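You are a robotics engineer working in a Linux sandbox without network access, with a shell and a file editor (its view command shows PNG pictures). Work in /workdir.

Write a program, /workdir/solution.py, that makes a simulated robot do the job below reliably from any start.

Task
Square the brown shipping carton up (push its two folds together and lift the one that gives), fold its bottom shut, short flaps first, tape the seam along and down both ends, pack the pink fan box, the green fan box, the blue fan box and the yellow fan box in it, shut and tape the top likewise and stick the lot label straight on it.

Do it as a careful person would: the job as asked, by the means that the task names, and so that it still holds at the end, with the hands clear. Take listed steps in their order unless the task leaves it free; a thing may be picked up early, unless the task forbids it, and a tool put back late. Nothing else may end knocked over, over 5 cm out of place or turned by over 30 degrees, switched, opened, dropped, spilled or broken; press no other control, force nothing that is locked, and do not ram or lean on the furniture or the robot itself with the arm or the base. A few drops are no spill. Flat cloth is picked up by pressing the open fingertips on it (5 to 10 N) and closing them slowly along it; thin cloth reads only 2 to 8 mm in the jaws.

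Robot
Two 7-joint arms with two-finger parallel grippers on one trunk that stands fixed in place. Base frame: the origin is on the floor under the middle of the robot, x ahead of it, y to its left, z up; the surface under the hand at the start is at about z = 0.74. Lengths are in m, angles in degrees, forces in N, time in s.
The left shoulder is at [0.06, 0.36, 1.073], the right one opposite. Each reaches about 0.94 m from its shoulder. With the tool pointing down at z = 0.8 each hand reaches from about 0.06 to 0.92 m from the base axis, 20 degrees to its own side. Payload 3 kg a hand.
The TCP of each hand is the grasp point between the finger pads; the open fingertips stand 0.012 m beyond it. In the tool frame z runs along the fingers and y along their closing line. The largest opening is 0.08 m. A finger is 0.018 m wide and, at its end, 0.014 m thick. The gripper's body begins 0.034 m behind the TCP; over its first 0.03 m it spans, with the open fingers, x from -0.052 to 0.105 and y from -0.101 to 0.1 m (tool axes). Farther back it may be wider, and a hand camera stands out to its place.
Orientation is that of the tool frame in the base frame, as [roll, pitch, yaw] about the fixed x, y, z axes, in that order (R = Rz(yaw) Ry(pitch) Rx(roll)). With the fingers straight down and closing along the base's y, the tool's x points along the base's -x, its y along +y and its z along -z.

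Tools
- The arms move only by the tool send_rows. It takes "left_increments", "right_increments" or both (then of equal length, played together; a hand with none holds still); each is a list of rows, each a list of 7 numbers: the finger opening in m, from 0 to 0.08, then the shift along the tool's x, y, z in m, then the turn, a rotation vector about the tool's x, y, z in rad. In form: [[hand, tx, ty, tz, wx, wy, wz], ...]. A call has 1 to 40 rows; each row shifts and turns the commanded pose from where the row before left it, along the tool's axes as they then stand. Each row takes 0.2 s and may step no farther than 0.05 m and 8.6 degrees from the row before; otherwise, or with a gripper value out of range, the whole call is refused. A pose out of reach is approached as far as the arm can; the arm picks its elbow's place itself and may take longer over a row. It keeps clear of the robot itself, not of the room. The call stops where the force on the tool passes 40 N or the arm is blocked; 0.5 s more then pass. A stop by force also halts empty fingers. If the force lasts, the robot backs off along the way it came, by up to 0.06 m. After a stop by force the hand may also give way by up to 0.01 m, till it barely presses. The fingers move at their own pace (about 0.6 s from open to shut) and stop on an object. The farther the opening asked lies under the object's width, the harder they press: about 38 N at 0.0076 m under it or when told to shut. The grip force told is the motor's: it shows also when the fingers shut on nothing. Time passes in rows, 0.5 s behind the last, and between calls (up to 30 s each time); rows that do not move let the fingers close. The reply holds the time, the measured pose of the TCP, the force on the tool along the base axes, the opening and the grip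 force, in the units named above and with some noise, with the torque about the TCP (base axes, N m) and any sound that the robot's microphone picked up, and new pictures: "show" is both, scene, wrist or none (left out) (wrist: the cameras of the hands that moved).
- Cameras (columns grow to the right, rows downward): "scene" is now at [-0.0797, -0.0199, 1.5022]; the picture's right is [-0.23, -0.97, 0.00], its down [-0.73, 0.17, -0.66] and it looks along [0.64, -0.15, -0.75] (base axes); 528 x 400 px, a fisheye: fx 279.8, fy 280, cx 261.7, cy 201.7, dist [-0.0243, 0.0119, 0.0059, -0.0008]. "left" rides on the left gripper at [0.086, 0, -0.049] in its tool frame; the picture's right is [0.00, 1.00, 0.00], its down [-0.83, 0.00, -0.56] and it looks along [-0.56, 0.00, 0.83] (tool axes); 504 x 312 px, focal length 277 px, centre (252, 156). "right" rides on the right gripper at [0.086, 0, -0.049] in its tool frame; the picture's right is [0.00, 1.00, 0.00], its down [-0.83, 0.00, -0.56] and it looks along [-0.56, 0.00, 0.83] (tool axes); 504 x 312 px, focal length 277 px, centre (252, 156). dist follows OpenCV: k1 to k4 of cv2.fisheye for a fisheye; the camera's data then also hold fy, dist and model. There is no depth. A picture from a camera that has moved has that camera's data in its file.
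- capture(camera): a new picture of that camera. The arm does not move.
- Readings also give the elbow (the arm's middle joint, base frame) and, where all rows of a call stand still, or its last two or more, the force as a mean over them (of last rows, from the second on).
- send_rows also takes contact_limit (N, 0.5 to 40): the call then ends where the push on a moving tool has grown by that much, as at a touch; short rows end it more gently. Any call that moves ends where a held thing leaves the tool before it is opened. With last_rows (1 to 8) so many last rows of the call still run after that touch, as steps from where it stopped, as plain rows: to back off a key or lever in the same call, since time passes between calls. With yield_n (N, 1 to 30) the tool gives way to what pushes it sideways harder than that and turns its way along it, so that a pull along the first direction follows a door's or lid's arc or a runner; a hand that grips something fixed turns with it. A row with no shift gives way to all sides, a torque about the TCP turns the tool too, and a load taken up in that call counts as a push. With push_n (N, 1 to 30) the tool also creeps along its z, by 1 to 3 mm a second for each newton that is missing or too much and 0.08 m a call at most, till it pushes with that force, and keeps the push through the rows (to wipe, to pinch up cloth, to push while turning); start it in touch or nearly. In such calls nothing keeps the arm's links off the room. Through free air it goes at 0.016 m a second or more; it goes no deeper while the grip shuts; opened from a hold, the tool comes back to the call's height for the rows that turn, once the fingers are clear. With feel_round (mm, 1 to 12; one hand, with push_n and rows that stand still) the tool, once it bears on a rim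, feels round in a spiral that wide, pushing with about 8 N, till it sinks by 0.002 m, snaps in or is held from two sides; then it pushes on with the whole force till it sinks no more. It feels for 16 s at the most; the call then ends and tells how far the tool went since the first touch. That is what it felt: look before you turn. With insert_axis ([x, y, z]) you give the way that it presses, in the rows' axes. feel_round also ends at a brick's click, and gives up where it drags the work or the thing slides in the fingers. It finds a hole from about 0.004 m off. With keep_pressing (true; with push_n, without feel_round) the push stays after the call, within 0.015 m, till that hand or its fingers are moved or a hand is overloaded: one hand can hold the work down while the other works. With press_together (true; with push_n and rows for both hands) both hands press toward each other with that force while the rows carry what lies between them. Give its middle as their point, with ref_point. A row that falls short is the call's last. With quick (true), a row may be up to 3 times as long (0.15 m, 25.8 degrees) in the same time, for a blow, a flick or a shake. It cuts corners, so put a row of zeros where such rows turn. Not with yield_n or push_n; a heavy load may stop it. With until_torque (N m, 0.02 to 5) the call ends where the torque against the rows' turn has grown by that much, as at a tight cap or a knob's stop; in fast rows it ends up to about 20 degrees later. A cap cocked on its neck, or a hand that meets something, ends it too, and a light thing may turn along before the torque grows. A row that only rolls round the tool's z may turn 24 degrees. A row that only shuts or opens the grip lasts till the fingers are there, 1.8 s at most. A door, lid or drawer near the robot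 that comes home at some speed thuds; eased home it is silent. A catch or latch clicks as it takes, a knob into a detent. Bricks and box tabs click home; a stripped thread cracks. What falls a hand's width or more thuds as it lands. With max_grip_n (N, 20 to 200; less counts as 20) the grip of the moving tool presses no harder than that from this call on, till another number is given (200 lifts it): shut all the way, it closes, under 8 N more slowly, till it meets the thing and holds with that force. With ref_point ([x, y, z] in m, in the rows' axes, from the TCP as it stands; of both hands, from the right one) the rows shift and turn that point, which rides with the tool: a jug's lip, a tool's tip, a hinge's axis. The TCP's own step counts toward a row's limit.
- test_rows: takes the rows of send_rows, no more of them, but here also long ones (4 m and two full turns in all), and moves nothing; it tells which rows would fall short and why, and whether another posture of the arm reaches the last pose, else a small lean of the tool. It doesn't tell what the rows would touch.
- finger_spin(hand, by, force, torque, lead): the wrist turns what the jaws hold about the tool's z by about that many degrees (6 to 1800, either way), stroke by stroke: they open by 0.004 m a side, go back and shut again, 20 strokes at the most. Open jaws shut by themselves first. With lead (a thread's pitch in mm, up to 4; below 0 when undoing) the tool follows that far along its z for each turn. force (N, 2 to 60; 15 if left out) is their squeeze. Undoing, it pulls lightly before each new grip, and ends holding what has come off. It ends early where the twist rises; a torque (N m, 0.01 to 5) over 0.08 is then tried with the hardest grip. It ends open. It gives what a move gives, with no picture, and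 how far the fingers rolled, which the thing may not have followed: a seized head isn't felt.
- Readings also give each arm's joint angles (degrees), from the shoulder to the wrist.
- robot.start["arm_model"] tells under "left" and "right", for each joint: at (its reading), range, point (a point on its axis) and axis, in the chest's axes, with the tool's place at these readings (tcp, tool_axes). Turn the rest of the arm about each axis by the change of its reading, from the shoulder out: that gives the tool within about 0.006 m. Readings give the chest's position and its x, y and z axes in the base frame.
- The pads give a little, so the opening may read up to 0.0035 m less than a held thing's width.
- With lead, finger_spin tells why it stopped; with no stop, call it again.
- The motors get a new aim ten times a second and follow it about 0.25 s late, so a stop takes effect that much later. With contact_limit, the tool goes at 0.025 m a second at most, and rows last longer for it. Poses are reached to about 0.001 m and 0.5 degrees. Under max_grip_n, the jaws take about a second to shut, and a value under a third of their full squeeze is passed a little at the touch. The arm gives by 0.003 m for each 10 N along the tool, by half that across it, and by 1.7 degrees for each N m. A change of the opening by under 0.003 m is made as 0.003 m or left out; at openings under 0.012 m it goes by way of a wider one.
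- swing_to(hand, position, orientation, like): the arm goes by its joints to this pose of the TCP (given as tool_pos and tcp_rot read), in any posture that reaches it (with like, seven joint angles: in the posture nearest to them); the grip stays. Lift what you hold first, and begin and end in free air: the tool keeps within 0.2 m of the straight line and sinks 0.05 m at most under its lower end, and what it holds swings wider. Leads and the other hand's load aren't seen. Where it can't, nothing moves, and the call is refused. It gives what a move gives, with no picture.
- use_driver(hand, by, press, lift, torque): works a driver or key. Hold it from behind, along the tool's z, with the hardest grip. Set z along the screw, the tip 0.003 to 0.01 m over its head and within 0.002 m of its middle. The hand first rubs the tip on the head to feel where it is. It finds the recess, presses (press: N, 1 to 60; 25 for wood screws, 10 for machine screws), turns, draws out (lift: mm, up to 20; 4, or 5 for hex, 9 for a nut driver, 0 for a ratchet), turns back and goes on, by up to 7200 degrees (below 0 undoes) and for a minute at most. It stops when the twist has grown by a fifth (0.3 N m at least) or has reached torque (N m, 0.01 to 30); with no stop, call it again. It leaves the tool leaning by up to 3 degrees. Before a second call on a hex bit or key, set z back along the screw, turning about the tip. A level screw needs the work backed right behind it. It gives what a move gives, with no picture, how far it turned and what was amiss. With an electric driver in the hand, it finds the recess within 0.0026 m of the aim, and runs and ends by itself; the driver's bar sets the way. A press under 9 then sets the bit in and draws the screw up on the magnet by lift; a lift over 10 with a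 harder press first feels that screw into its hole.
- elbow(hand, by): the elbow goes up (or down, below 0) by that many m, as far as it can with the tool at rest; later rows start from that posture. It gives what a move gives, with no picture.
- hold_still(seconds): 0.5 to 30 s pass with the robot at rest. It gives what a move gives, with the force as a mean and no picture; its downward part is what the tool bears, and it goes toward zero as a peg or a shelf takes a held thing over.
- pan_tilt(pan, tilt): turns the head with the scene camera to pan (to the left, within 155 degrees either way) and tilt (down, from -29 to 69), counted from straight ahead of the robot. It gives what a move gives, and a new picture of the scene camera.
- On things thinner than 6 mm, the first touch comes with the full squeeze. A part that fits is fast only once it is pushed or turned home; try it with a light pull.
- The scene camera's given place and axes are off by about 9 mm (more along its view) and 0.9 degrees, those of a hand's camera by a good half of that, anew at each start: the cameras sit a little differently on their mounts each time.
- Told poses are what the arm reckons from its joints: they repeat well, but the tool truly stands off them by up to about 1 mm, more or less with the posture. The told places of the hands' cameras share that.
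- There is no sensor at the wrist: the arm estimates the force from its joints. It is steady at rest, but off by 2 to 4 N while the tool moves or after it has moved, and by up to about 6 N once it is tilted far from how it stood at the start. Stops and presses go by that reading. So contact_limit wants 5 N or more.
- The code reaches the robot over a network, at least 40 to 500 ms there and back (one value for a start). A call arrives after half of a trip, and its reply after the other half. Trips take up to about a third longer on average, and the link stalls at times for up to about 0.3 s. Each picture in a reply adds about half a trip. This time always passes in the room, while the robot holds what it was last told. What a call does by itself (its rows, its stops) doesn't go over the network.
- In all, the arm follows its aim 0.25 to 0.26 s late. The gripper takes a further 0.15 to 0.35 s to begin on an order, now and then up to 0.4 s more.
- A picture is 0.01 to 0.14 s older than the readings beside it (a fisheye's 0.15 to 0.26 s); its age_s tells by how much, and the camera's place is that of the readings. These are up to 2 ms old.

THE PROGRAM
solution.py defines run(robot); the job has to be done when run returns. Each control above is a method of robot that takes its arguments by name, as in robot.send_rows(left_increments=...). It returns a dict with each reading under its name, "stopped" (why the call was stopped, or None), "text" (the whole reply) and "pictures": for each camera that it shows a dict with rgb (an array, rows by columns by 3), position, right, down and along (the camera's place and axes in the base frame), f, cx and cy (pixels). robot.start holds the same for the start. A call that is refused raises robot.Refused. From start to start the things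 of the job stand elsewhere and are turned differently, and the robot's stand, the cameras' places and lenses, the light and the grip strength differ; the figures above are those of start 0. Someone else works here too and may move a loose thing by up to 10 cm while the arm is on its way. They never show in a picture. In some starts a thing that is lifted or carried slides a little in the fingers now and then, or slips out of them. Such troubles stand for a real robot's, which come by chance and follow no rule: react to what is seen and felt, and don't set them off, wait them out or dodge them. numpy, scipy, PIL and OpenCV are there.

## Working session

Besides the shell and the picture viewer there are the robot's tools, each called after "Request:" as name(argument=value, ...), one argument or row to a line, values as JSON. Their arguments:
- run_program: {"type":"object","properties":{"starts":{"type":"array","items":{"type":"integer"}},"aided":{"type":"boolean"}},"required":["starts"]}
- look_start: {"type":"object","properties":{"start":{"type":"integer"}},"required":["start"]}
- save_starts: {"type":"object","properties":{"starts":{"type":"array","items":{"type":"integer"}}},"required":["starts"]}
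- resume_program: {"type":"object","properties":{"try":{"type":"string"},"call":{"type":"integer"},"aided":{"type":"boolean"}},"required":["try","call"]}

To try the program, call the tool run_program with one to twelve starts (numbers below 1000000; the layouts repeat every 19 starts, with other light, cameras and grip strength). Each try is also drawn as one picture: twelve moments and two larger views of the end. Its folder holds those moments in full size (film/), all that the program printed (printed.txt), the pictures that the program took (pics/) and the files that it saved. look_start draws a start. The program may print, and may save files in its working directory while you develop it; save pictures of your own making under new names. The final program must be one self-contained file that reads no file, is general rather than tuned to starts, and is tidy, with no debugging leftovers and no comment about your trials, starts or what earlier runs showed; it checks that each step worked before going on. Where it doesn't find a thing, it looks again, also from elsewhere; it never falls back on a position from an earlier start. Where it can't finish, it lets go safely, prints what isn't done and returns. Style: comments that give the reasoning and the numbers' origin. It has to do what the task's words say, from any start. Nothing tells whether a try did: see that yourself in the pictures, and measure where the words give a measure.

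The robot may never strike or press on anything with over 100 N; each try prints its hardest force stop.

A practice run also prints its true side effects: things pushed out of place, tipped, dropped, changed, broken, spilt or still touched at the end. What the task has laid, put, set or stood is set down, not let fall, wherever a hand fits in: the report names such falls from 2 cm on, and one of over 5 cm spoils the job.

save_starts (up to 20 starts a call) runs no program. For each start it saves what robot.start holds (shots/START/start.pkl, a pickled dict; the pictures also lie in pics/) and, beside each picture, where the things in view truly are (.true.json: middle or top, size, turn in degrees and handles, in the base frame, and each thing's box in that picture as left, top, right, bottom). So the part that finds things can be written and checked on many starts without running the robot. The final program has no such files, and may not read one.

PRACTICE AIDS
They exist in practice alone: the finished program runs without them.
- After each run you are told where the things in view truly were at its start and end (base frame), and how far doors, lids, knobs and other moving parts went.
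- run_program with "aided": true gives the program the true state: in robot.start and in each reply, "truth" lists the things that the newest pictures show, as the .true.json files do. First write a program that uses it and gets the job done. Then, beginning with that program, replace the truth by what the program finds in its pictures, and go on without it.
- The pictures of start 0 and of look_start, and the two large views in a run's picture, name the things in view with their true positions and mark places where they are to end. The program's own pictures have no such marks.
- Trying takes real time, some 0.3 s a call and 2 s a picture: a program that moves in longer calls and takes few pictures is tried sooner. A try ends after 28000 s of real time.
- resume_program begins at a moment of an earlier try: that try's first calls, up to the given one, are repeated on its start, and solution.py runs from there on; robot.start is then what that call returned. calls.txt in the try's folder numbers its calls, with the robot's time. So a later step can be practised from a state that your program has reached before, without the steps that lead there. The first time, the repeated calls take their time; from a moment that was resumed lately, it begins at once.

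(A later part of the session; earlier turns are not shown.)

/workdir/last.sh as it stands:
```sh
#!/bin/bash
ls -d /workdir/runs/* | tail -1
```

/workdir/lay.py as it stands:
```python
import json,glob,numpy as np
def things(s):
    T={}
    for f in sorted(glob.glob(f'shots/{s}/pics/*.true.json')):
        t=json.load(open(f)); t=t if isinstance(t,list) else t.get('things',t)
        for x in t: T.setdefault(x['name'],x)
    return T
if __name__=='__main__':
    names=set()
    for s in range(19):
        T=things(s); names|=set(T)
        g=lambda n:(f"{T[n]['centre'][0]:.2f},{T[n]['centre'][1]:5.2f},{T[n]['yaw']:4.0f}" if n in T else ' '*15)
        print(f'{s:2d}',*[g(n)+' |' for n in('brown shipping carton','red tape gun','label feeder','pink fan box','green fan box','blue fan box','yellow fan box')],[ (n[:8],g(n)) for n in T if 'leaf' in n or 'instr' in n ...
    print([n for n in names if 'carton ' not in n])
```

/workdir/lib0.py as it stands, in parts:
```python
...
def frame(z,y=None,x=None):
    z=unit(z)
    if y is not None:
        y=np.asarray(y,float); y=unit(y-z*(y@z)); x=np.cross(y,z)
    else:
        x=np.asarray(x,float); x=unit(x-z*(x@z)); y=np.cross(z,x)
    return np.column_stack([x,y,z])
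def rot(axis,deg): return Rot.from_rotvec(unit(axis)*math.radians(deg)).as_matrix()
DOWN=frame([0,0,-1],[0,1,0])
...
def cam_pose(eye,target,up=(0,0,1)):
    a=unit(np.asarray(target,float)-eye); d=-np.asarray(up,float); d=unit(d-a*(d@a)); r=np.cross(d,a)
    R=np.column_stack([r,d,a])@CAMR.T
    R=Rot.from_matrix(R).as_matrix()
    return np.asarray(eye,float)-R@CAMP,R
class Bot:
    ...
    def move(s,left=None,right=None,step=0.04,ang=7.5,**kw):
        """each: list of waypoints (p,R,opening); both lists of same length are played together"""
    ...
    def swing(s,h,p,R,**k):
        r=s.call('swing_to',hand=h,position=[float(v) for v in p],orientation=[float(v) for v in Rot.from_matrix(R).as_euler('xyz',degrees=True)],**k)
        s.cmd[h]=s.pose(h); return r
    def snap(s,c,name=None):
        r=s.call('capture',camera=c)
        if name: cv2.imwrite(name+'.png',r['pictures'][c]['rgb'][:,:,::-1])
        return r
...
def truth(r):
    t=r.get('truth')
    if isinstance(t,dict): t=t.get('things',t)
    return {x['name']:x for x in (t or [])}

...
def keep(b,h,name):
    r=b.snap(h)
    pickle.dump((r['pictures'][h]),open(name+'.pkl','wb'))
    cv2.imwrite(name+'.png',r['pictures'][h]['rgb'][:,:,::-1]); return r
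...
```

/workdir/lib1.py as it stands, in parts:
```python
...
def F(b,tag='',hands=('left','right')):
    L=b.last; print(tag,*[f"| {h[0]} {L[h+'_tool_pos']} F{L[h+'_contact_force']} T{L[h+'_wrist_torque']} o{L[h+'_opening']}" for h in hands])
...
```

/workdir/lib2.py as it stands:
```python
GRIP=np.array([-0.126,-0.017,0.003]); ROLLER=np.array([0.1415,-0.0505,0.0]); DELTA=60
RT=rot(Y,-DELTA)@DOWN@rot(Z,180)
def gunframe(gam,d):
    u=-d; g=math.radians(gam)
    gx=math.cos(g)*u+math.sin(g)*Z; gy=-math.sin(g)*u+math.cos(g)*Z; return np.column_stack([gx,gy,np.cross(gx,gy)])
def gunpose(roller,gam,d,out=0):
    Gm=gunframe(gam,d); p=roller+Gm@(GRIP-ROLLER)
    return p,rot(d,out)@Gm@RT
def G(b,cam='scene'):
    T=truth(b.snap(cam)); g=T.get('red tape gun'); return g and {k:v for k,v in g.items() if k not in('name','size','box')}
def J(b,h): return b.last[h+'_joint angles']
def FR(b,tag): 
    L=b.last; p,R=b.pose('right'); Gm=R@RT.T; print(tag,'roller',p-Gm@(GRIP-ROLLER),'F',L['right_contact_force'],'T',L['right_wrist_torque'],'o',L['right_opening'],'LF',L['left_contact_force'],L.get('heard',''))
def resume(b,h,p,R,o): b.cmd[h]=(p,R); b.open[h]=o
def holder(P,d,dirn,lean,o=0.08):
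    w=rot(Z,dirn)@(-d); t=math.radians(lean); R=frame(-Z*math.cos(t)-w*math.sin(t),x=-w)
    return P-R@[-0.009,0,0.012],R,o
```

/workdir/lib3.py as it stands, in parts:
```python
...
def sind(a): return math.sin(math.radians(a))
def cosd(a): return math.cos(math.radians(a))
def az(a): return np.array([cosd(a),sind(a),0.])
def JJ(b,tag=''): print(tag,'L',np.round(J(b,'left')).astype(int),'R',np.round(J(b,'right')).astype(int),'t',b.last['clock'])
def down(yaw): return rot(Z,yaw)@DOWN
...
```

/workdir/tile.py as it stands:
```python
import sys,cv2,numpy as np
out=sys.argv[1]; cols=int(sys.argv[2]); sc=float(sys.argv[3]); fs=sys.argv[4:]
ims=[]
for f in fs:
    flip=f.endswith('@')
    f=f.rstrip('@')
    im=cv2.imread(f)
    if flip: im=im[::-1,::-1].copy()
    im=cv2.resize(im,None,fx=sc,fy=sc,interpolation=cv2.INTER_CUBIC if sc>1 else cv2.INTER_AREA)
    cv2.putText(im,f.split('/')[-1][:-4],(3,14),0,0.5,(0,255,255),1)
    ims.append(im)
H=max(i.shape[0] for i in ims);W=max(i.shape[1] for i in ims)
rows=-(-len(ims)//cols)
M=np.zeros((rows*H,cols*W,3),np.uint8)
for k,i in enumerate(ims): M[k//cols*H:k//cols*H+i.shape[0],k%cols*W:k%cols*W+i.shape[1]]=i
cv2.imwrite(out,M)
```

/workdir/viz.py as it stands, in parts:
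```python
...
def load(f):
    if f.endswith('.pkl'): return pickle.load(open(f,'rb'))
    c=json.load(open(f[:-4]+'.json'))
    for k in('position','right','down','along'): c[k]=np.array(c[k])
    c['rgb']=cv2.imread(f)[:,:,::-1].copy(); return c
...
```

```bash
cd /workdir && cat > e23.py <<'EOF'
def run(robot):
    b=Bot(robot)
    L=np.array([0.695,0.13,0.815])
    def look(h,p,R,name):
        try: b.swing(h,np.array(p),R); keep(b,h,name); JJ(b,name)
        except robot.Refused as e: print(name,e)
    look('left',[0.62,0.13,0.92],down(180),'l0')
    look('left',[0.70,0.13,0.90],DOWN,'l1')
    look('left',[0.68,0.17,0.87],down(-90),'l2')
    look('left',[0.5,0.2,1.1],DOWN,'x')
    look('right',[0.76,-0.2,0.93],rot(Y,-45)@DOWN,'l3')
    print([t for n,t in truth(b.last).items() if 'carton' not in n])
EOF
cat lib0.py lib1.py lib2.py lib3.py lib4.py e23.py > solution.py
```

```text
(no output)
```

Request:
resume_program(
  try="053_start4",
  call=310,
  aided=true,
)

```text
start 4: the program ran to its end; ended at 790 s after 10 calls; force stops 0; side effects: none; picture: runs/056_start4/film.png
truly, at the start (base frame, m): brown shipping carton middle [0.545, -0.085, 0.742], turned -90.0 degrees; pink fan box middle [0.51, 0.115, 0.759], turned 0.0 degrees; brown shipping carton inside top [0.5, -0.085, 0.828], turned -90.0 degrees; green fan box middle [0.643, 0.307, 0.759], turned 76.0 degrees; blue fan box middle [0.512, 0.334, 0.759], turned 163.0 degrees; yellow fan box middle [0.744, 0.33, 0.759], turned -110.0 degrees; lot label middle [0.695, 0.13, 0.815], turned -90.0 degrees; brown shipping carton left wall middle [0.545, -0.05, 0.749], turned to 2.0 degrees (shut 90.0, open 0.0); brown shipping carton left bottom flap middle [0.455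, -0.05, 0.749], turned to 0.0 degrees (shut 90.0, open 0.0); brown shipping carton front bottom flap middle [0.451, -0.085, 0.742], turned to 0.0 degrees (shut 90.0, open 0.0); brown shipping carton left top flap middle [0.635, -0.05, 0.749], turned to 0.0 degrees (shut 90.0, open 0.0); brown shipping carton back wall middle [0.545, -0.255, 0.752], turned to 178.0 degrees (shut 90.0, open 0.0); brown shipping carton front top flap middle [0.639, -0.085, 0.742], turned to 0.0 degrees (shut 90.0, open 0.0); brown shipping carton back bottom flap middle [0.451, -0.255, 0.752], turned to 0.0 degrees (shut 90.0, open 0.0); brown shipping carton back top flap middle [0.639, -0.255, 0.752], turned to 0.0 degrees (shut 90.0, open 0.0); label feeder middle [0.721, 0.13, 0.777], turned -90.0 degrees
truly, at the end (base frame, m): brown shipping carton middle [0.594, -0.231, 0.792], turned -110.0 degrees; lot label middle [0.695, 0.13, 0.815], turned -90.0 degrees; leaflet middle [0.939, -0.2, 0.873], turned -90.0 degrees; brown shipping carton front top flap middle [0.554, -0.217, 0.843], turned to 90.3 degrees (shut 90.0, open 0.0); brown shipping carton left top flap middle [0.539, -0.127, 0.839], turned to 90.0 degrees (shut 90.0, open 0.0); brown shipping carton left wall middle [0.554, -0.086, 0.792], turned to 90.6 degrees (shut 90.0, open 0.0); brown shipping carton back top flap middle [0.472, -0.185, 0.843], turned to 90.3 degrees (shut 90.0, open 0.0); brown shipping carton back wall middle [0.431, -0.171, 0.792], turned to 89.4 degrees (shut 90.0, open 0.0); label feeder middle [0.721, 0.13, 0.777], turned -90.0 degrees; red tape gun middle [0.584, -0.516, 0.769], turned 10.0 degrees
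truly, parts that move: brown shipping carton left wall turns from 90 (shut) to 0 (open) degrees: 2 at the start, 2 to 90.6 on the way, 90.6 at the end; brown shipping carton left bottom flap turns from 90 (shut) to 0 (open) degrees: 0 at the start, 0 to 89.7 on the way, 89.7 at the end; brown shipping carton front bottom flap turns from 90 (shut) to 0 (open) degrees: 0 at the start, 0 to 0 on the way, 0 at the end; brown shipping carton left top flap turns from 90 (shut) to 0 (open) degrees: 0 at the start, 0 to 90 on the way, 90 at the end; brown shipping carton back wall turns from 90 (shut) to 0 (open) degrees: 178 at the start, 89.4 to 178 on the way, 89.4 at the end; brown shipping carton front top flap turns from 90 (shut) to 0 (open) degrees: 0 at the start, 0 to 90.3 on the way, 90.3 at the end; brown shipping carton back bottom flap turns from 90 (shut) to 0 (open) degrees: 0 at the start, 0 to 0 on the way, 0 at the end; brown shipping carton back top flap turns from 90 (shut) to 0 (open) degrees: 0 at the start, 0 to 90.3 on the way, 90.3 at the end
l0 L [ -24   30   49  113  -30   50 -138] R [-16 -16  -2 132   0  64 -18] t 773.6
l1 L [27 34 -9 96  6 51 16] R [-16 -16  -2 132   0  64 -18] t 778.8
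l2 L [-22  42  44 103 -36  50 -51] R [-16 -16  -2 132   0  64 -18] t 782.0
x L [-21 -19  38 130  13  65  10] R [-16 -16  -2 132   0  64 -18] t 785.5
l3 L [-21 -19  38 130  13  65  10] R [ 38  36 -20 113  37 -10 -14] t 789.0
[{'name': 'lot label', 'centre': [0.695, 0.13, 0.815], 'size': [0.076, 0.114, 0.0], 'yaw': -90.0, 'tilt': 0, 'foot_top_z': [0.814, 0.816]}, {'name': 'leaflet', 'centre': [0.939, -0.2, 0.873], 'size': [0.42, 0.193, 0.265], 'yaw': -90.0, 'tilt': 0, 'foot_top_z': [0.74, 1.005]}, {'name': 'label feeder', 'centre': [0.721, 0.13, 0.777], 'size': [0.12, 0.118, 0.075], 'yaw': -90.0, 'tilt': 0, 'foot_top_z': [0.74, 0.815]}, {'name': 'red tape gun', 'centre': [0.584, -0.516, 0.769], 'size': [0.307, 0.125, 0.058], 'yaw': 10.0, 'tilt': 0, 'foot_top_z': [0.74, 0.798], 'handles': [[0.495, -0.549, 0.769]]}]
```

```bash
cd /workdir && d=$(./last.sh) && python3 tile.py v/a.png 2 1.6 $d/l0.png $d/l1.png $d/l2.png $d/l3.png
```

```text
(no output)
```

View /workdir/v/a.png

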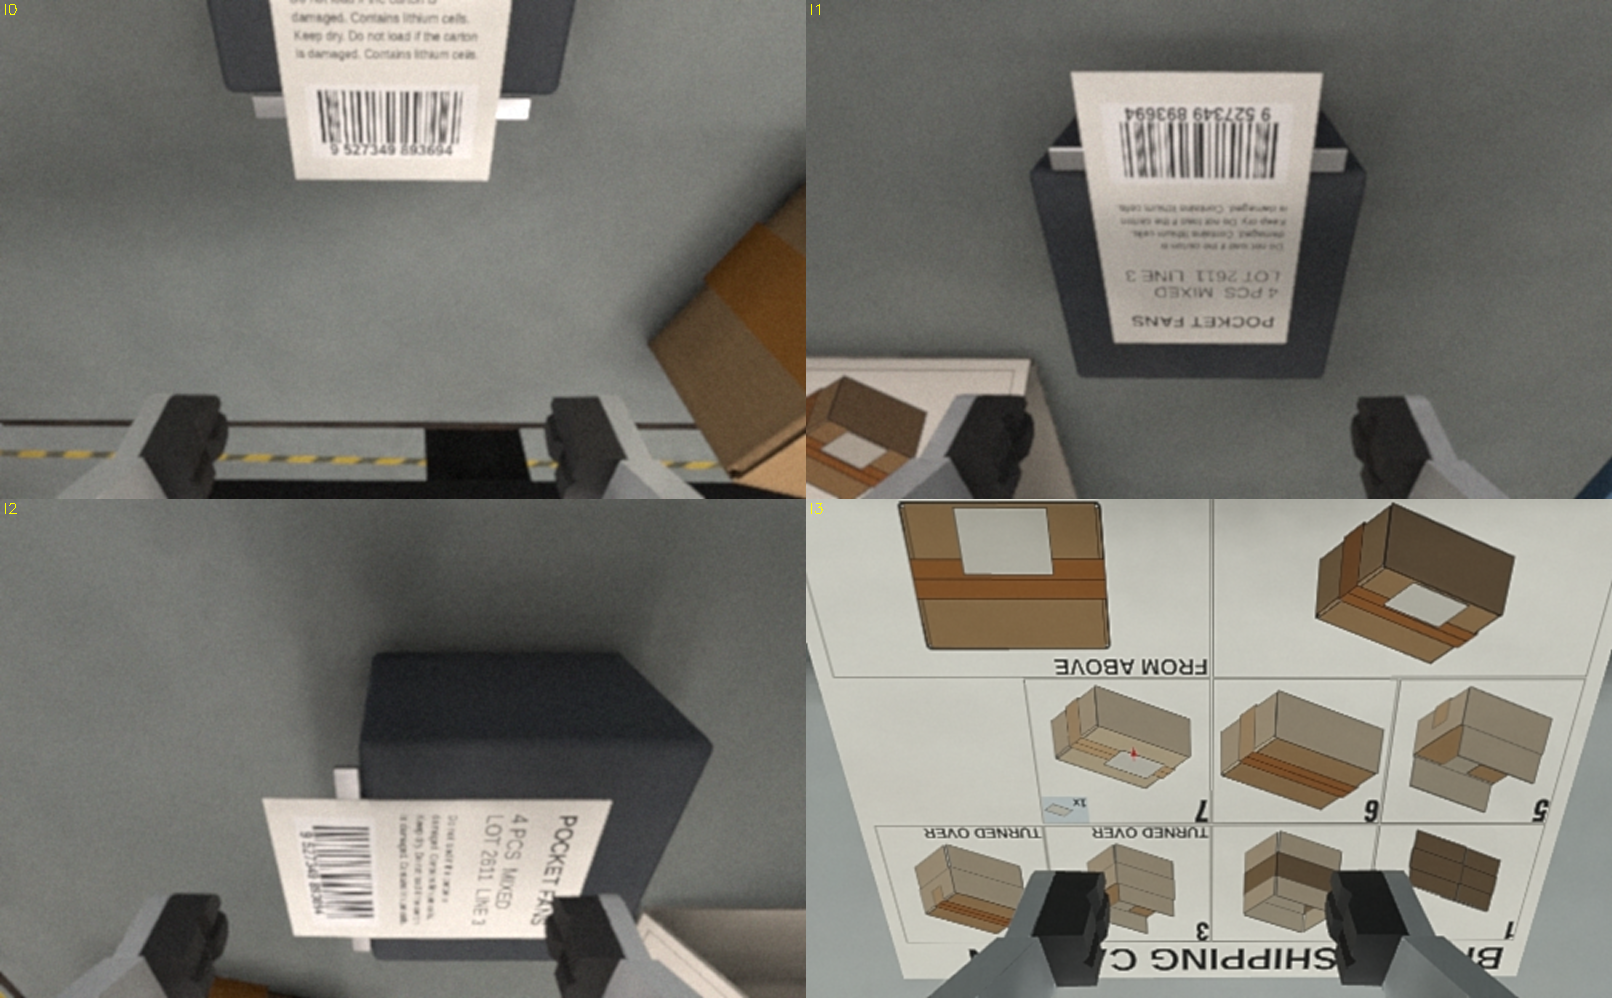

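```bash
cd /workdir && cat > lib5.py <<'EOF'
def lab_hand(T,u,th,o,side=1):
    """finger tips at T, pointing along u and th degrees down; camera to the left (side 1)"""
    R=frame(u*cosd(th)-Z*sind(th),x=side*np.cross(Z,u))
    return T-R@[0,0,0.012],R,o
def lab(b,cam='scene'):
    T=truth(b.snap(cam)); return {k:v for k,v in T.get('lot label',{}).items() if k not in('name','box')}
EOF
cat > e23.py <<'EOF'
def run(robot):
    b=Bot(robot)
    L=np.array([0.695,0.13,0.815]); u=az(0); E=L-u*0.057; T=E+u*0.014+Z*0.001
    H=lambda d,th=36,o=0.04:lab_hand(T+d,u,th,o)
    p,R=cam_pose(np.array([0.68,-0.12,0.93]),L+Z*0.02-u*0.04,Z); b.swing('right',p,R); JJ(b)
    p,R,_=H(-u*0.04+Z*0.12); b.swing('left',p,R,like=[10,10,20,130,-40,20,-90]); JJ(b)
    b.move(left=[H(-u*0.04+Z*0.1),H(-u*0.035)],step=0.02); F(b,'pre',['left']); keep(b,'left','l0')
    b.move(left=H(0*u),step=0.006); F(b,'at',['left']); keep(b,'left','l1'); keep(b,'right','r1'); JJ(b)
    b.move(left=[H(0*u,36,0.0)]*5); F(b,'shut',['left']); keep(b,'left','l2'); keep(b,'right','r2')
    for i,s in enumerate((0.02,0.04,0.06,0.08,0.10,0.115)):
        ph=50
        d=u*s*(1-cosd(ph))+Z*s*sind(ph)
        b.move(left=H(d,min(50,36+s*400),0.0),step=0.004); F(b,s,['left']); print(b.last.get('heard'))
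        if i in(1,3,5): keep(b,'right',f'r{3+i//2}')
    b.move(left=H(d+Z*0.04-u*0.03,50,0.0),step=0.01); print(lab(b)); keep(b,'left','l6'); keep(b,'right','r6')
EOF
cat lib0.py lib1.py lib2.py lib3.py lib4.py lib5.py e23.py > solution.py
```

```text
(no output)
```

Request:
resume_program(
  try="053_start4",
  call=310,
  aided=true,
)

```text
start 4: the program ran to its end; ended at 806 s after 23 calls; force stops 1, the hardest at 62 N; side effects: pk label is still touched; pk carton front top is still touched; picture: runs/057_start4/film.png
truly, at the start (base frame, m): brown shipping carton middle [0.545, -0.085, 0.742], turned -90.0 degrees; pink fan box middle [0.51, 0.115, 0.759], turned 0.0 degrees; brown shipping carton inside top [0.5, -0.085, 0.828], turned -90.0 degrees; green fan box middle [0.643, 0.307, 0.759], turned 76.0 degrees; blue fan box middle [0.512, 0.334, 0.759], turned 163.0 degrees; yellow fan box middle [0.744, 0.33, 0.759], turned -110.0 degrees; lot label middle [0.695, 0.13, 0.815], turned -90.0 degrees; brown shipping carton left wall middle [0.545, -0.05, 0.749], turned to 2.0 degrees (shut 90.0, open 0.0); brown shipping carton left bottom flap middle [0.455, -0.05, 0.749], turned to 0.0 degrees (shut 90.0, open 0.0); brown shipping carton front bottom flap middle [0.451, -0.085, 0.742], turned to 0.0 degrees (shut 90.0, open 0.0); brown shipping carton left top flap middle [0.635, -0.05, 0.749], turned to 0.0 degrees (shut 90.0, open 0.0); brown shipping carton back wall middle [0.545, -0.255, 0.752], turned to 178.0 degrees (shut 90.0, open 0.0); brown shipping carton front top flap middle [0.639, -0.085, 0.742], turned to 0.0 degrees (shut 90.0, open 0.0); brown shipping carton back bottom flap middle [0.451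, -0.255, 0.752], turned to 0.0 degrees (shut 90.0, open 0.0); brown shipping carton back top flap middle [0.639, -0.255, 0.752], turned to 0.0 degrees (shut 90.0, open 0.0); label feeder middle [0.721, 0.13, 0.777], turned -90.0 degrees
truly, at the end (base frame, m): brown shipping carton middle [0.594, -0.231, 0.792], turned -110.0 degrees; lot label middle [0.687, 0.13, 0.905], turned -90.0 degrees; brown shipping carton left top flap middle [0.539, -0.127, 0.839], turned to 89.9 degrees (shut 90.0, open 0.0); brown shipping carton left wall middle [0.554, -0.086, 0.792], turned to 90.6 degrees (shut 90.0, open 0.0); brown shipping carton front top flap middle [0.554, -0.217, 0.843], turned to 90.2 degrees (shut 90.0, open 0.0); label feeder middle [0.721, 0.13, 0.777], turned -90.0 degrees; brown shipping carton back top flap middle [0.472, -0.185, 0.843], turned to 90.2 degrees (shut 90.0, open 0.0); brown shipping carton back wall middle [0.431, -0.171, 0.792], turned to 89.4 degrees (shut 90.0, open 0.0); leaflet middle [0.939, -0.2, 0.873], turned -90.0 degrees; red tape gun middle [0.584, -0.516, 0.769], turned 10.0 degrees
truly, parts that move: brown shipping carton left wall turns from 90 (shut) to 0 (open) degrees: 2 at the start, 2 to 90.6 on the way, 90.6 at the end; brown shipping carton left bottom flap turns from 90 (shut) to 0 (open) degrees: 0 at the start, 0 to 0 on the way, 0 at the end; brown shipping carton front bottom flap turns from 90 (shut) to 0 (open) degrees: 0 at the start, 0 to 0 on the way, 0 at the end; brown shipping carton left top flap turns from 90 (shut) to 0 (open) degrees: 0 at the start, 0 to 90 on the way, 89.9 at the end; brown shipping carton back wall turns from 90 (shut) to 0 (open) degrees: 178 at the start, 89.4 to 178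 on the way, 89.4 at the end; brown shipping carton front top flap turns from 90 (shut) to 0 (open) degrees: 0 at the start, 0 to 90.3 on the way, 90.2 at the end; brown shipping carton back bottom flap turns from 90 (shut) to 0 (open) degrees: 0 at the start, 0 to 0 on the way, 0 at the end; brown shipping carton back top flap turns from 90 (shut) to 0 (open) degrees: 0 at the start, 0 to 90.3 on the way, 90.2 at the end
 L [ 21 -15  -1 131   0  64  20] R [-12  51  21  94  67  82  26] t 771.8
 L [ -57   73   86  139 -138   74    6] R [-12  51  21  94  67  82  26] t 776.4
pre | l [0.6071, 0.1294, 0.8224] F[-0.3, 5.1, -0.8] T[-0.14, -0.09, -0.22] o0.0434
at | l [0.6416, 0.1299, 0.8225] F[-0.9, 2.2, -2.7] T[-0.07, -0.22, -0.16] o0.0406
 L [ -48   78   70  127 -151   67   13] R [-12  51  21  94  67  82  26] t 781.7
shut | l [0.6404, 0.1297, 0.8273] F[-5.3, 5.3, 10.9] T[-0.16, -0.52, -0.34] o0.0042
0.02 | l [0.6484, 0.1294, 0.8419] F[-7.6, 3.8, 5.6] T[-0.05, -0.26, -0.19] o0.0003
None
0.04 | l [0.6586, 0.1299, 0.8547] F[0.6, 1.6, -1.2] T[-0.2, -0.02, -0.14] o0.0003
None
0.06 | l [0.6658, 0.1299, 0.8699] F[-1.5, 4.4, -1.6] T[-0.39, -0.28, -0.35] o0.0003
None
0.08 | l [0.6731, 0.1299, 0.8853] F[-1.9, 4.3, -2.8] T[-0.48, -0.34, -0.24] o0.0003
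None
0.1 | l [0.6809, 0.1301, 0.9009] F[-1.5, 2.9, -3.3] T[-0.41, -0.24, -0.17] o0.0003
None
0.115 | l [0.6858, 0.1298, 0.9125] F[-2.1, 2.6, -1.8] T[-0.34, -0.36, -0.13] o0.0003
None
{'centre': [0.687, 0.13, 0.904], 'size': [0.076, 0.114, 0.0], 'yaw': -90.0, 'tilt': 59, 'foot_top_z': [0.857, 0.952]}
```

```bash
cd /workdir && d=$(./last.sh) && python3 tile.py v/a.png 3 1.05 $d/l0.png $d/l1.png $d/l2.png $d/r1.png $d/r2.png $d/r3.png $d/r4.png $d/r5.png $d/r6.png $d/l6.png; cat $d/calls.txt | tail -24 | cut -c1-200
```

```text
310 768.8 s swing_to
311 771.8 s swing_to
312 776.4 s swing_to
313 779.0 s send_rows
314 779.4 s capture
315 781.7 s send_rows
316 782.2 s capture
317 782.7 s capture
318 787.1 s send_rows
319 787.5 s capture
320 788.0 s capture
321 790.6 s send_rows
322 792.5 s send_rows
323 792.9 s capture
324 795.0 s send_rows
325 796.9 s send_rows
326 797.3 s capture
327 799.4 s send_rows
328 801.0 s send_rows
329 801.4 s capture
330 803.5 s send_rows
331 803.9 s capture
332 804.6 s capture
333 805.5 s capture
```

View /workdir/v/a.png

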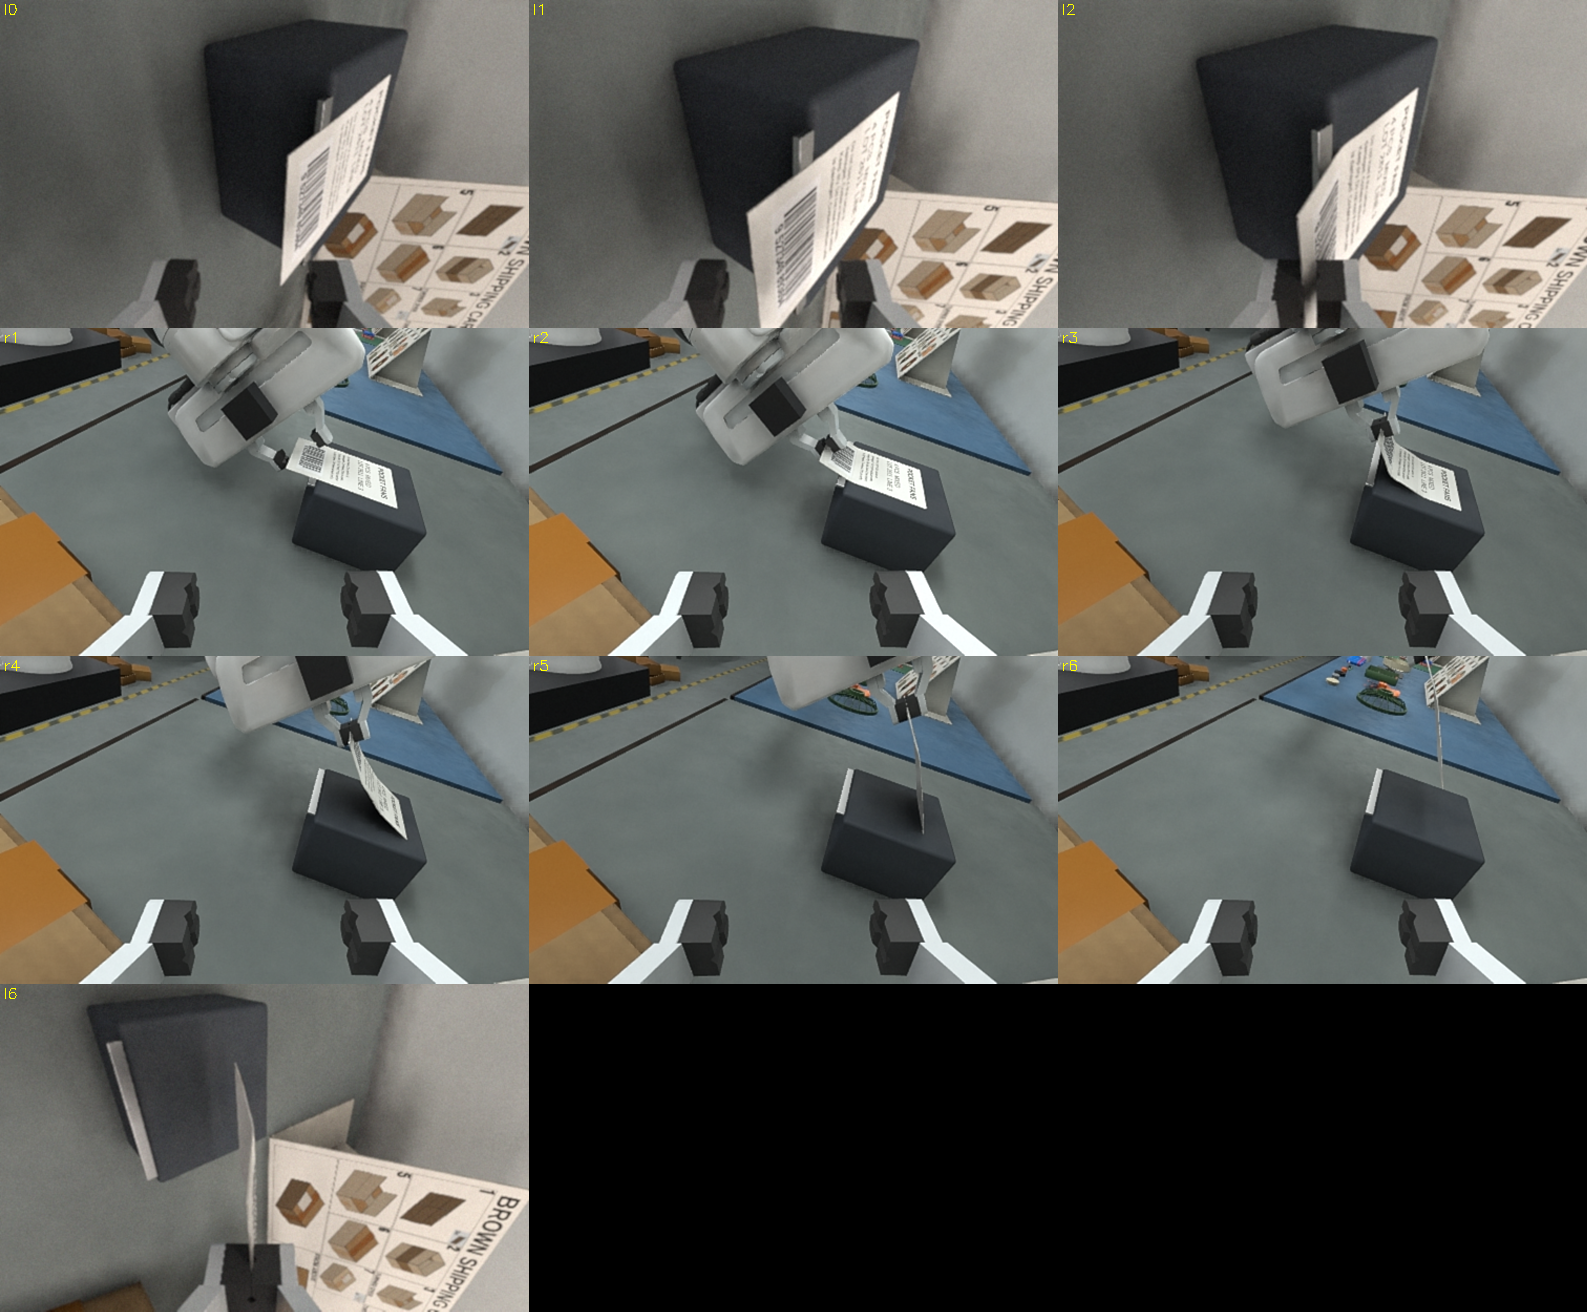

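```bash
cd /workdir && cat kin.py aik.py col.py edge.py; python3 -c "
import pickle
s=pickle.load(open('shots/4/start.pkl','rb'))
print(s.keys()); print(s['arm_model']); print({k:(v if k!='rgb' else v.shape) for k,v in s['pictures']['scene'].items()});print({k:(v if k!='rgb' else v.shape) for k,v in s['pictures']['left'].items()})
"; python3 lay.py
```

```text
import numpy as np, pickle, math
from scipy.spatial.transform import Rotation as Rot
_S=pickle.load(open('/workdir/shots/4/start.pkl','rb')); AM=_S['arm_model']; CH=np.array([0,0,1.073])
def rodr(a,t):
    K=np.array([[0,-a[2],a[1]],[a[2],0,-a[0]],[-a[1],a[0],0]]); return np.eye(3)+math.sin(t)*K+(1-math.cos(t))*K@K
class Arm:
    def __init__(s,h):
        m=AM[h]; s.at=np.radians(m['at']); s.ax=np.array(m['axis']); s.ax/=np.linalg.norm(s.ax,axis=1)[:,None]; s.pt=np.array(m['point'])+CH
        s.lo,s.hi=np.radians(np.array(m['range'])).T; s.tcp=np.array(m['tcp'])+CH; s.R0=Rot.from_matrix(np.array(m['tool_axes']).T).as_matrix()
    def fk(s,q):
        R=np.eye(3); t=np.zeros(3); A=[];P=[]
        for i in range(7):
            a=R@s.ax[i]; p=R@s.pt[i]+t; A.append(a);P.append(p)
            Q=rodr(a,q[i]-s.at[i]); R=Q@R; t=Q@(t-p)+p
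        return R@s.tcp+t,R@s.R0,np.array(A),np.array(P)
    def ik(s,p,R,q,it=60,center=0.1):
        q=q.copy(); mid=(s.lo+s.hi)/2; hw=(s.hi-s.lo)/2
        for k in range(it):
            pp,RR,A,P=s.fk(q)
            e=np.r_[p-pp,0.3*Rot.from_matrix(R@RR.T).as_rotvec()]
            J=np.vstack([np.cross(A,pp-P).T,0.3*A.T])
            Ji=J.T@np.linalg.inv(J@J.T+1e-4*np.eye(6))
            u=(q-mid)/hw; g=-center*u**5*(k<it-15)
            d=Ji@e+(np.eye(7)-Ji@J)@g
            d*=min(1,0.2/max(1e-9,abs(d).max()))
            q=np.clip(q+d,s.lo,s.hi)
            if np.linalg.norm(e)<1e-4 and k>8 and abs(d).max()<2e-3: break
        pp,RR,A,P=s.fk(q)
        return q,np.linalg.norm(p-pp),np.degrees(np.linalg.norm(Rot.from_matrix(R@RR.T).as_rotvec())),P
    def path(s,poses,q=None,verbose=True):
        q=s.at.copy() if q is None else q; worst=0
        for i,(p,R) in enumerate(poses):
            p0,R0,_,_=s.fk(q); rv=Rot.from_matrix(R0.T@R).as_rotvec(); n=max(1,int(max(np.linalg.norm(p-p0)/0.05,np.linalg.norm(rv)/0.2)+0.999))
            for k in range(1,n+1):
                q,ep,ea,P=s.ik(p0+(p-p0)*k/n,R0@Rot.from_rotvec(rv*k/n).as_matrix(),q,it=30)
            worst=max(worst,ep+ea*0.005)
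            if verbose: print(i,np.round(p,3),np.round(np.degrees(q)).astype(int),f'err {ep*1000:.0f}mm {ea:.0f}deg elbow',np.round(P[3],2),'wrist',np.round(P[4],2),'' if ep<0.002 else '<<<<')
        return q,worst
ARM={h:Arm(h) for h in('left','right')}
import numpy as np, math
SH={'left':np.array([0.06,0.36,1.073]),'right':np.array([0.06,-0.36,1.073])}
d3,a4,d5,a7,TL=0.316,0.0825,0.384,0.088,0.207
L1=math.hypot(d3,a4); L2=math.hypot(d5,a4); B1=math.atan2(a4,d3); B2=math.atan2(a4,d5)
def nrm(v): return v/np.linalg.norm(v,axis=-1,keepdims=True)
def dot(a,b): return (a*b).sum(-1)
def postures(h,p,R,n=72):
    """all arm postures for a tool pose: dict of arrays; angles in the robot's readings up to sign"""
    S=SH[h]; z=R[:,2]; ph=np.arange(n)*2*np.pi/n
    u=np.cos(ph)[:,None]*R[:,0]+np.sin(ph)[:,None]*R[:,1]     # from j7 axis to wrist centre
    W=p-TL*z+a7*u
    W=W                                                       # j5/j6 centre lies in the plane TL behind the TCP
    v=W-S; D=np.linalg.norm(v,axis=1); e=v/D[:,None]
    ce=(L1**2+L2**2-D**2)/(2*L1*L2); ok=abs(ce)<1; el=np.arccos(np.clip(ce,-1,1))
    j4=np.pi-el+B1+B2
    aw=np.arccos(np.clip((L2**2+D**2-L1**2)/(2*L2*D),-1,1)); af=aw+B2   # forearm axis off the shoulder-wrist line
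    a6=np.cross(z,u); out=[]
    for s in (1,-1):
        # f=cos(af)e - sin(af) m, m unit normal to e, towards the elbow; f.a6=0
        k=a6-e*dot(a6,e)[:,None]; kn=np.linalg.norm(k,axis=1); k=k/np.maximum(kn,1e-9)[:,None]
        c=np.cos(af)*dot(e,a6)/np.sin(af)/np.maximum(kn,1e-9); good=ok&(abs(c)<1); c=np.clip(c,-1,1)
        m=c[:,None]*k+s*np.sqrt(1-c*c)[:,None]*np.cross(e,k)
        f=np.cos(af)[:,None]*e-np.sin(af)[:,None]*m
        E=W-L2*(np.cos(aw)[:,None]*e-np.sin(aw)[:,None]*m)
        as_=np.arccos(np.clip((L1**2+D**2-L2**2)/(2*L1*D),-1,1))+B1
        up=np.cos(as_)[:,None]*e+np.sin(as_)[:,None]*m
        a4x=np.cross(m,e)
        j6=np.arctan2(dot(f,-u),dot(f,z))
        j5=np.arctan2(dot(np.cross(a4x,a6),f),dot(a4x,a6))
        j2=np.arccos(up[:,2])
        sw=np.arccos(np.clip(dot(m,nrm(np.array([0,0,1.])-e*e[:,2:3])),-1,1))
        out.append(np.column_stack([np.degrees(np.column_stack([j2,j4,j5,j6,ph,sw])),E,W])[good])
    return np.vstack(out)
def margin(P):
    j6=np.where(P[:,3]<-100,P[:,3]+360,P[:,3])
    return np.minimum.reduce([99-P[:,0],174-P[:,1],P[:,1]-45,164-abs(P[:,2]),j6+33,179-j6])
def best(h,p,R,maxsw=50):
    P=postures(h,p,R)
    if len(P): P=P[P[:,5]<maxsw]
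    if not len(P): return -99,None
    m=margin(P); i=m.argmax(); return m[i],P[i]
if __name__=='__main__':
    from kin import *
    np.set_printoptions(precision=2,suppress=True,linewidth=200)
    A=ARM['right']
    for q in ([20,5,4,130,0,48,28],[-10,23,-7,121,70,107,-57],[-21,-29,32,140,134,-3,58]):
        p,R,_,Pt=A.fk(np.radians(q)); P=postures('right',p,R,720); i=np.linalg.norm(P[:,6:9]-Pt[3],axis=1).argmin(); print(q,P[i],Pt[3],Pt[4])
import numpy as np, math
from aik import SH,d3,a4,d5,a7,TL,L1,L2,B1,B2,nrm,dot
def posts(h,p,R,n=48,maxsw=40,minm=8):
    S=SH[h]; z=R[:,2]; ph=np.arange(n)*2*np.pi/n
    u=np.cos(ph)[:,None]*R[:,0]+np.sin(ph)[:,None]*R[:,1]
    W=p-TL*z+a7*u; v=W-S; D=np.linalg.norm(v,axis=1); e=v/D[:,None]
    ce=(L1**2+L2**2-D**2)/(2*L1*L2); ok=abs(ce)<1; el=np.arccos(np.clip(ce,-1,1)); j4=np.pi-el+B1+B2
    aw=np.arccos(np.clip((L2**2+D**2-L1**2)/(2*L2*D),-1,1)); af=aw+B2
    a6=np.cross(z,u); out=[]
    for s in (1,-1):
        k=a6-e*dot(a6,e)[:,None]; kn=np.linalg.norm(k,axis=1); k=k/np.maximum(kn,1e-9)[:,None]
        c=np.cos(af)*dot(e,a6)/np.sin(af)/np.maximum(kn,1e-9); good=ok&(abs(c)<1); c=np.clip(c,-1,1)
        m=c[:,None]*k+s*np.sqrt(1-c*c)[:,None]*np.cross(e,k)
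        f=np.cos(af)[:,None]*e-np.sin(af)[:,None]*m
        E=W-L2*(np.cos(aw)[:,None]*e-np.sin(aw)[:,None]*m)
        as_=np.arccos(np.clip((L1**2+D**2-L2**2)/(2*L1*D),-1,1))+B1
        up=np.cos(as_)[:,None]*e+np.sin(as_)[:,None]*m
        a4x=np.cross(m,e)
        j6=np.degrees(np.arctan2(dot(f,-u),dot(f,z))); j6=np.where(j6<-100,j6+360,j6)
        j5=np.degrees(np.arctan2(dot(np.cross(a4x,a6),f),dot(a4x,a6)))
        j2=np.degrees(np.arccos(up[:,2]))
        sw=np.degrees(np.arccos(np.clip(dot(m,nrm(np.array([0,0,1.])-e*e[:,2:3])),-1,1)))
        mg=np.minimum.reduce([99-j2,174-np.degrees(j4),np.degrees(j4)-45,164-abs(j5),j6+33,179-j6])
        g=good&(sw<maxsw)&(mg>minm)
        if not g.any(): continue
        N=g.sum(); T=lambda q:np.tile(q,(N,1))
        Wg,fg,ag,Eg,ug=W[g],f[g],a6[g],E[g],up[g]
        pts=[S+ug*0.1,S+ug*0.2,S+ug*0.29,Eg,Wg-fg*0.36,Wg-fg*0.29,Wg-fg*0.22,Wg-fg*0.15+SIDE*ag*0.06,Wg-fg*0.075+SIDE*ag*0.08,Wg+SIDE*ag*0.07,Wg,
             T(p-0.25*z),T(p-0.2*z),T(p-0.15*z),T(p-0.11*z)]+[T(p-0.062*z+R[:,1]*y) for y in(-0.075,-0.035,0,0.035,0.075)]+[T(p+R@[0.086,0,-0.052])]
        out.append((np.stack(pts,1),mg[g],sw[g]))
    if not out: return None
    return tuple(np.concatenate([o[i] for o in out]) for i in range(3))
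SIDE=1
RAD=np.array([.065,.065,.065,.085,.06,.06,.055,.04,.04,.05,.055,.05,.05,.048,.045,.032,.032,.032,.032,.032,.024])
def clearance(A,B,extra=None):
    d=np.linalg.norm(A[0][:,None,:,None]-B[0][None,:,None],axis=-1)-RAD[:,None]-RAD[None]
    d=d.min((2,3))
    if extra is not None:
        P,r=extra; d=np.minimum(d,(np.linalg.norm(B[0][:,:,None]-P,axis=-1)-RAD[:,None]-r).min((1,2))[None])
    return d
from viz import *
from lay import things
ims=[]
for s in range(19):
    c=load(f'shots/{s}/pics/000_scene.png')
    im=ortho(c,[0,0,0.74],[0,-1,0],[1,0,0],(-0.45,0.8),(0.25,1.05),0.0032,grid=0.1)
    cv2.putText(im,str(s),(150,240),0,0.8,(0,0,255),2); ims.append(im)
ims.append(ims[0]*0)
cv2.imwrite('v/a.png',np.vstack([np.hstack(ims[i:i+4]) for i in range(0,20,4)]))
dict_keys(['stopped', 'text', 'clock', 'left_tool_pos', 'left_tcp_rot', 'left_contact_force', 'left_wrist_torque', 'left_opening', 'left_finger_force', 'left_joint angles', 'left_elbow', 'right_tool_pos', 'right_tcp_rot', 'right_contact_force', 'right_wrist_torque', 'right_opening', 'right_finger_force', 'right_joint angles', 'right_elbow', 'chest position', 'chest axes', 'head pan, tilt', 'pictures', 'arm_model'])
{'left': {'at': [3.76, -5.24, 3.03, 136.03, 0.37, 49.23, 6.56], 'range': [[-164.0, 164.0], [-99.0, 99.0], [-164.0, 164.0], [6.0, 174.0], [-164.0, 164.0], [-33.0, 179.0], [-209.0, 119.0]], 'point': [[0.06, 0.36, 0.0], [0.06, 0.36, 0.0], [0.0312, 0.3619, 0.3147], [0.1128, 0.3522, 0.3222], [0.4551, 0.3124, 0.1338], [0.4551, 0.3124, 0.1338], [0.5425, 0.3024, 0.0267]], 'axis': [[0.0, 0.0, -1.0], [0.0656, 0.9978, 0.0], [0.0911, -0.006, -0.9958], [0.118, 0.993, 0.0048], [-0.7521, 0.0862, 0.6534], [0.1138, 0.9935, -0.0001], [0.0004, 0.0, 1.0]], 'slides': [False, False, False, False, False, False, False],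 'tcp': [0.5424, 0.3024, -0.0733], 'tool_axes': [[-1.0, -0.0005, 0.0004], [-0.0005, 1.0, 0.0], [-0.0004, 0.0, -1.0]]}, 'right': {'at': [23.68, 1.33, 4.43, 131.01, -0.14, 47.67, 28.14], 'range': [[-164.0, 164.0], [-99.0, 99.0], [-164.0, 164.0], [6.0, 174.0], [-164.0, 164.0], [-33.0, 179.0], [-209.0, 119.0]], 'point': [[0.06, -0.36, 0.0], [0.06, -0.36, 0.0], [0.0667, -0.3571, 0.3159], [0.1395, -0.3182, 0.314], [0.4387, -0.158, 0.1164], [0.4387, -0.158, 0.1164], [0.5162, -0.1164, 0.0094]], 'axis': [[0.0, 0.0, 1.0], [-0.4016, 0.9158, 0.0], [0.0213, 0.0093, 0.9997], [-0.4712, 0.882, 0.0018], [0.6515, 0.3494, -0.6735], [-0.4726, 0.8813, 0.0], [0.0, 0.0, -1.0]], 'slides': [False, False, False, False, False, False, False], 'tcp': [0.5162, -0.1164, -0.0906], 'tool_axes': [[-1.0, -0.001, 0.0], [-0.001, 1.0, 0.0], [0.0, 0.0, -1.0]]}}
{'position': array([-0.0806,  0.0037,  1.4981]), 'right': array([ 0.045, -0.999,  0.   ]), 'down': array([-0.7825, -0.0352, -0.6216]), 'along': array([ 0.621 ,  0.0279, -0.7833]), 'f': 279.8, 'cx': 261.7, 'cy': 201.7, 'fy': 280.0, 'dist': array([-0.0243,  0.0119,  0.0059, -0.0008]), 'model': 'fisheye', 'age_s': 0.245, 'rgb': (400, 528, 3)}
{'position': array([0.4563, 0.3022, 1.0486]), 'right': array([-0.0025,  1.    , -0.0012]), 'down': array([0.8277, 0.0028, 0.5612]), 'along': array([ 5.612e-01,  4.000e-04, -8.277e-01]), 'f': 276.8, 'cx': 252.0, 'cy': 156.0, 'age_s': 0.027, 'rgb': (312, 504, 3)}
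 0                 |                 | 0.79,-0.16, -75 | 0.61,-0.12,-167 | 0.51,-0.02,   9 | 0.65, 0.09, 178 | 0.85, 0.09, -49 | []
 1 0.46,-0.14, -88 |                 | 0.70,-0.04, -76 | 0.40, 0.06, 102 | 0.54, 0.06,  -1 | 0.53, 0.20,  21 | 0.72, 0.13,-143 | [('leaflet', '0.89,-0.25, -88')]
 2                 |                 | 0.80, 0.01, -65 | 0.57,-0.05, 172 | 0.56, 0.04, -10 | 0.63, 0.21, -40 | 0.84, 0.19, -49 | [('leaflet', '0.99,-0.40, -90')]
 3                 |                 | 0.71, 0.08, -84 | 0.44, 0.09,   3 | 0.60, 0.10, -99 | 0.51, 0.21, 102 | 0.65, 0.31, 150 | [('leaflet', '0.89,-0.30, -87')]
 4 0.55,-0.09, -90 |                 | 0.72, 0.13, -90 | 0.51, 0.12,   0 | 0.64, 0.31,  76 | 0.51, 0.33, 163 | 0.74, 0.33,-110 | []
 5 0.68,-0.14,-107 |                 | 0.84, 0.10, -79 | 0.56, 0.05, -16 | 0.67, 0.16,   3 | 0.65, 0.30,  -6 | 0.81, 0.33,-134 | []
 6 0.67,-0.17, -61 |                 | 0.82, 0.07,-115 | 0.65, 0.04,  21 | 0.61, 0.17, 146 | 0.62, 0.34, 123 | 0.86, 0.21,  -4 | []
 7 0.56,-0.31, -83 |                 | 0.77,-0.09, -64 | 0.53,-0.12,   0 | 0.54, 0.02,-157 | 0.56, 0.17,-159 | 0.77, 0.08, -47 | []
 8 0.64,-0.30, -75 | 0.69,-0.68,  -3 |                 | 0.65,-0.11,-179 | 0.51,-0.04, -13 | 0.62, 0.09,-164 | 0.82, 0.07,-160 | []
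 9 0.59,-0.14, -90 |                 | 0.77, 0.08, -90 | 0.56, 0.07,   0 | 0.56, 0.14,   2 | 0.56, 0.29,-121 | 0.69, 0.22,  57 | []
10 0.60,-0.27,-100 |                 | 0.80,-0.08,-107 | 0.53,-0.03,   8 | 0.66, 0.00, -80 | 0.56, 0.18, 121 | 0.75, 0.17,-128 | []
11 0.56,-0.14, -72 | 0.60,-0.50,  24 |                 | 0.53, 0.04,  14 | 0.53, 0.17,-177 | 0.54, 0.27,-157 | 0.69, 0.32, -75 | []
12                 |                 | 0.73,-0.06,-118 | 0.44, 0.10, 125 | 0.47,-0.03, -13 | 0.60, 0.22,  -1 | 0.76, 0.13,-173 | []
13 0.59,-0.17, -85 |                 |                 | 0.48, 0.05,   6 | 0.47, 0.14,  -6 | 0.52, 0.29,-111 | 0.70, 0.21,  10 | [('leaflet', '0.90,-0.37, -98')]
14                 |                 | 0.77, 0.08, -90 | 0.59, 0.06, 149 | 0.80, 0.27, -15 | 0.48, 0.26, -62 | 0.62, 0.31, 162 | [('leaflet', '0.99,-0.25, -90')]
15 0.59,-0.25, -81 |                 |                 | 0.69,-0.04,-171 | 0.69, 0.05,   1 | 0.60, 0.21, 145 | 0.84, 0.18, 107 | []
16                 | 0.50,-0.54,   9 | 0.64, 0.04, -78 | 0.43, 0.01, -11 | 0.47, 0.10,   6 | 0.57, 0.19,-166 | 0.81, 0.13, -78 | []
17 0.63,-0.23, -88 |                 | 0.79,-0.02,-116 | 0.52,-0.00,  30 | 0.58, 0.14,  -2 | 0.63, 0.25, 162 | 0.83, 0.14, -14 | []
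18 0.63,-0.18, -60 | 0.69,-0.55,  19 |                 | 0.57, 0.04, -25 | 0.57, 0.19, 179 | 0.60, 0.33, 153 | 0.81, 0.27, -42 | []
['yellow fan box', 'leaflet', 'green fan box', 'brown shipping carton', 'lot label', 'blue fan box', 'label feeder', 'pink fan box', 'red tape gun']
```

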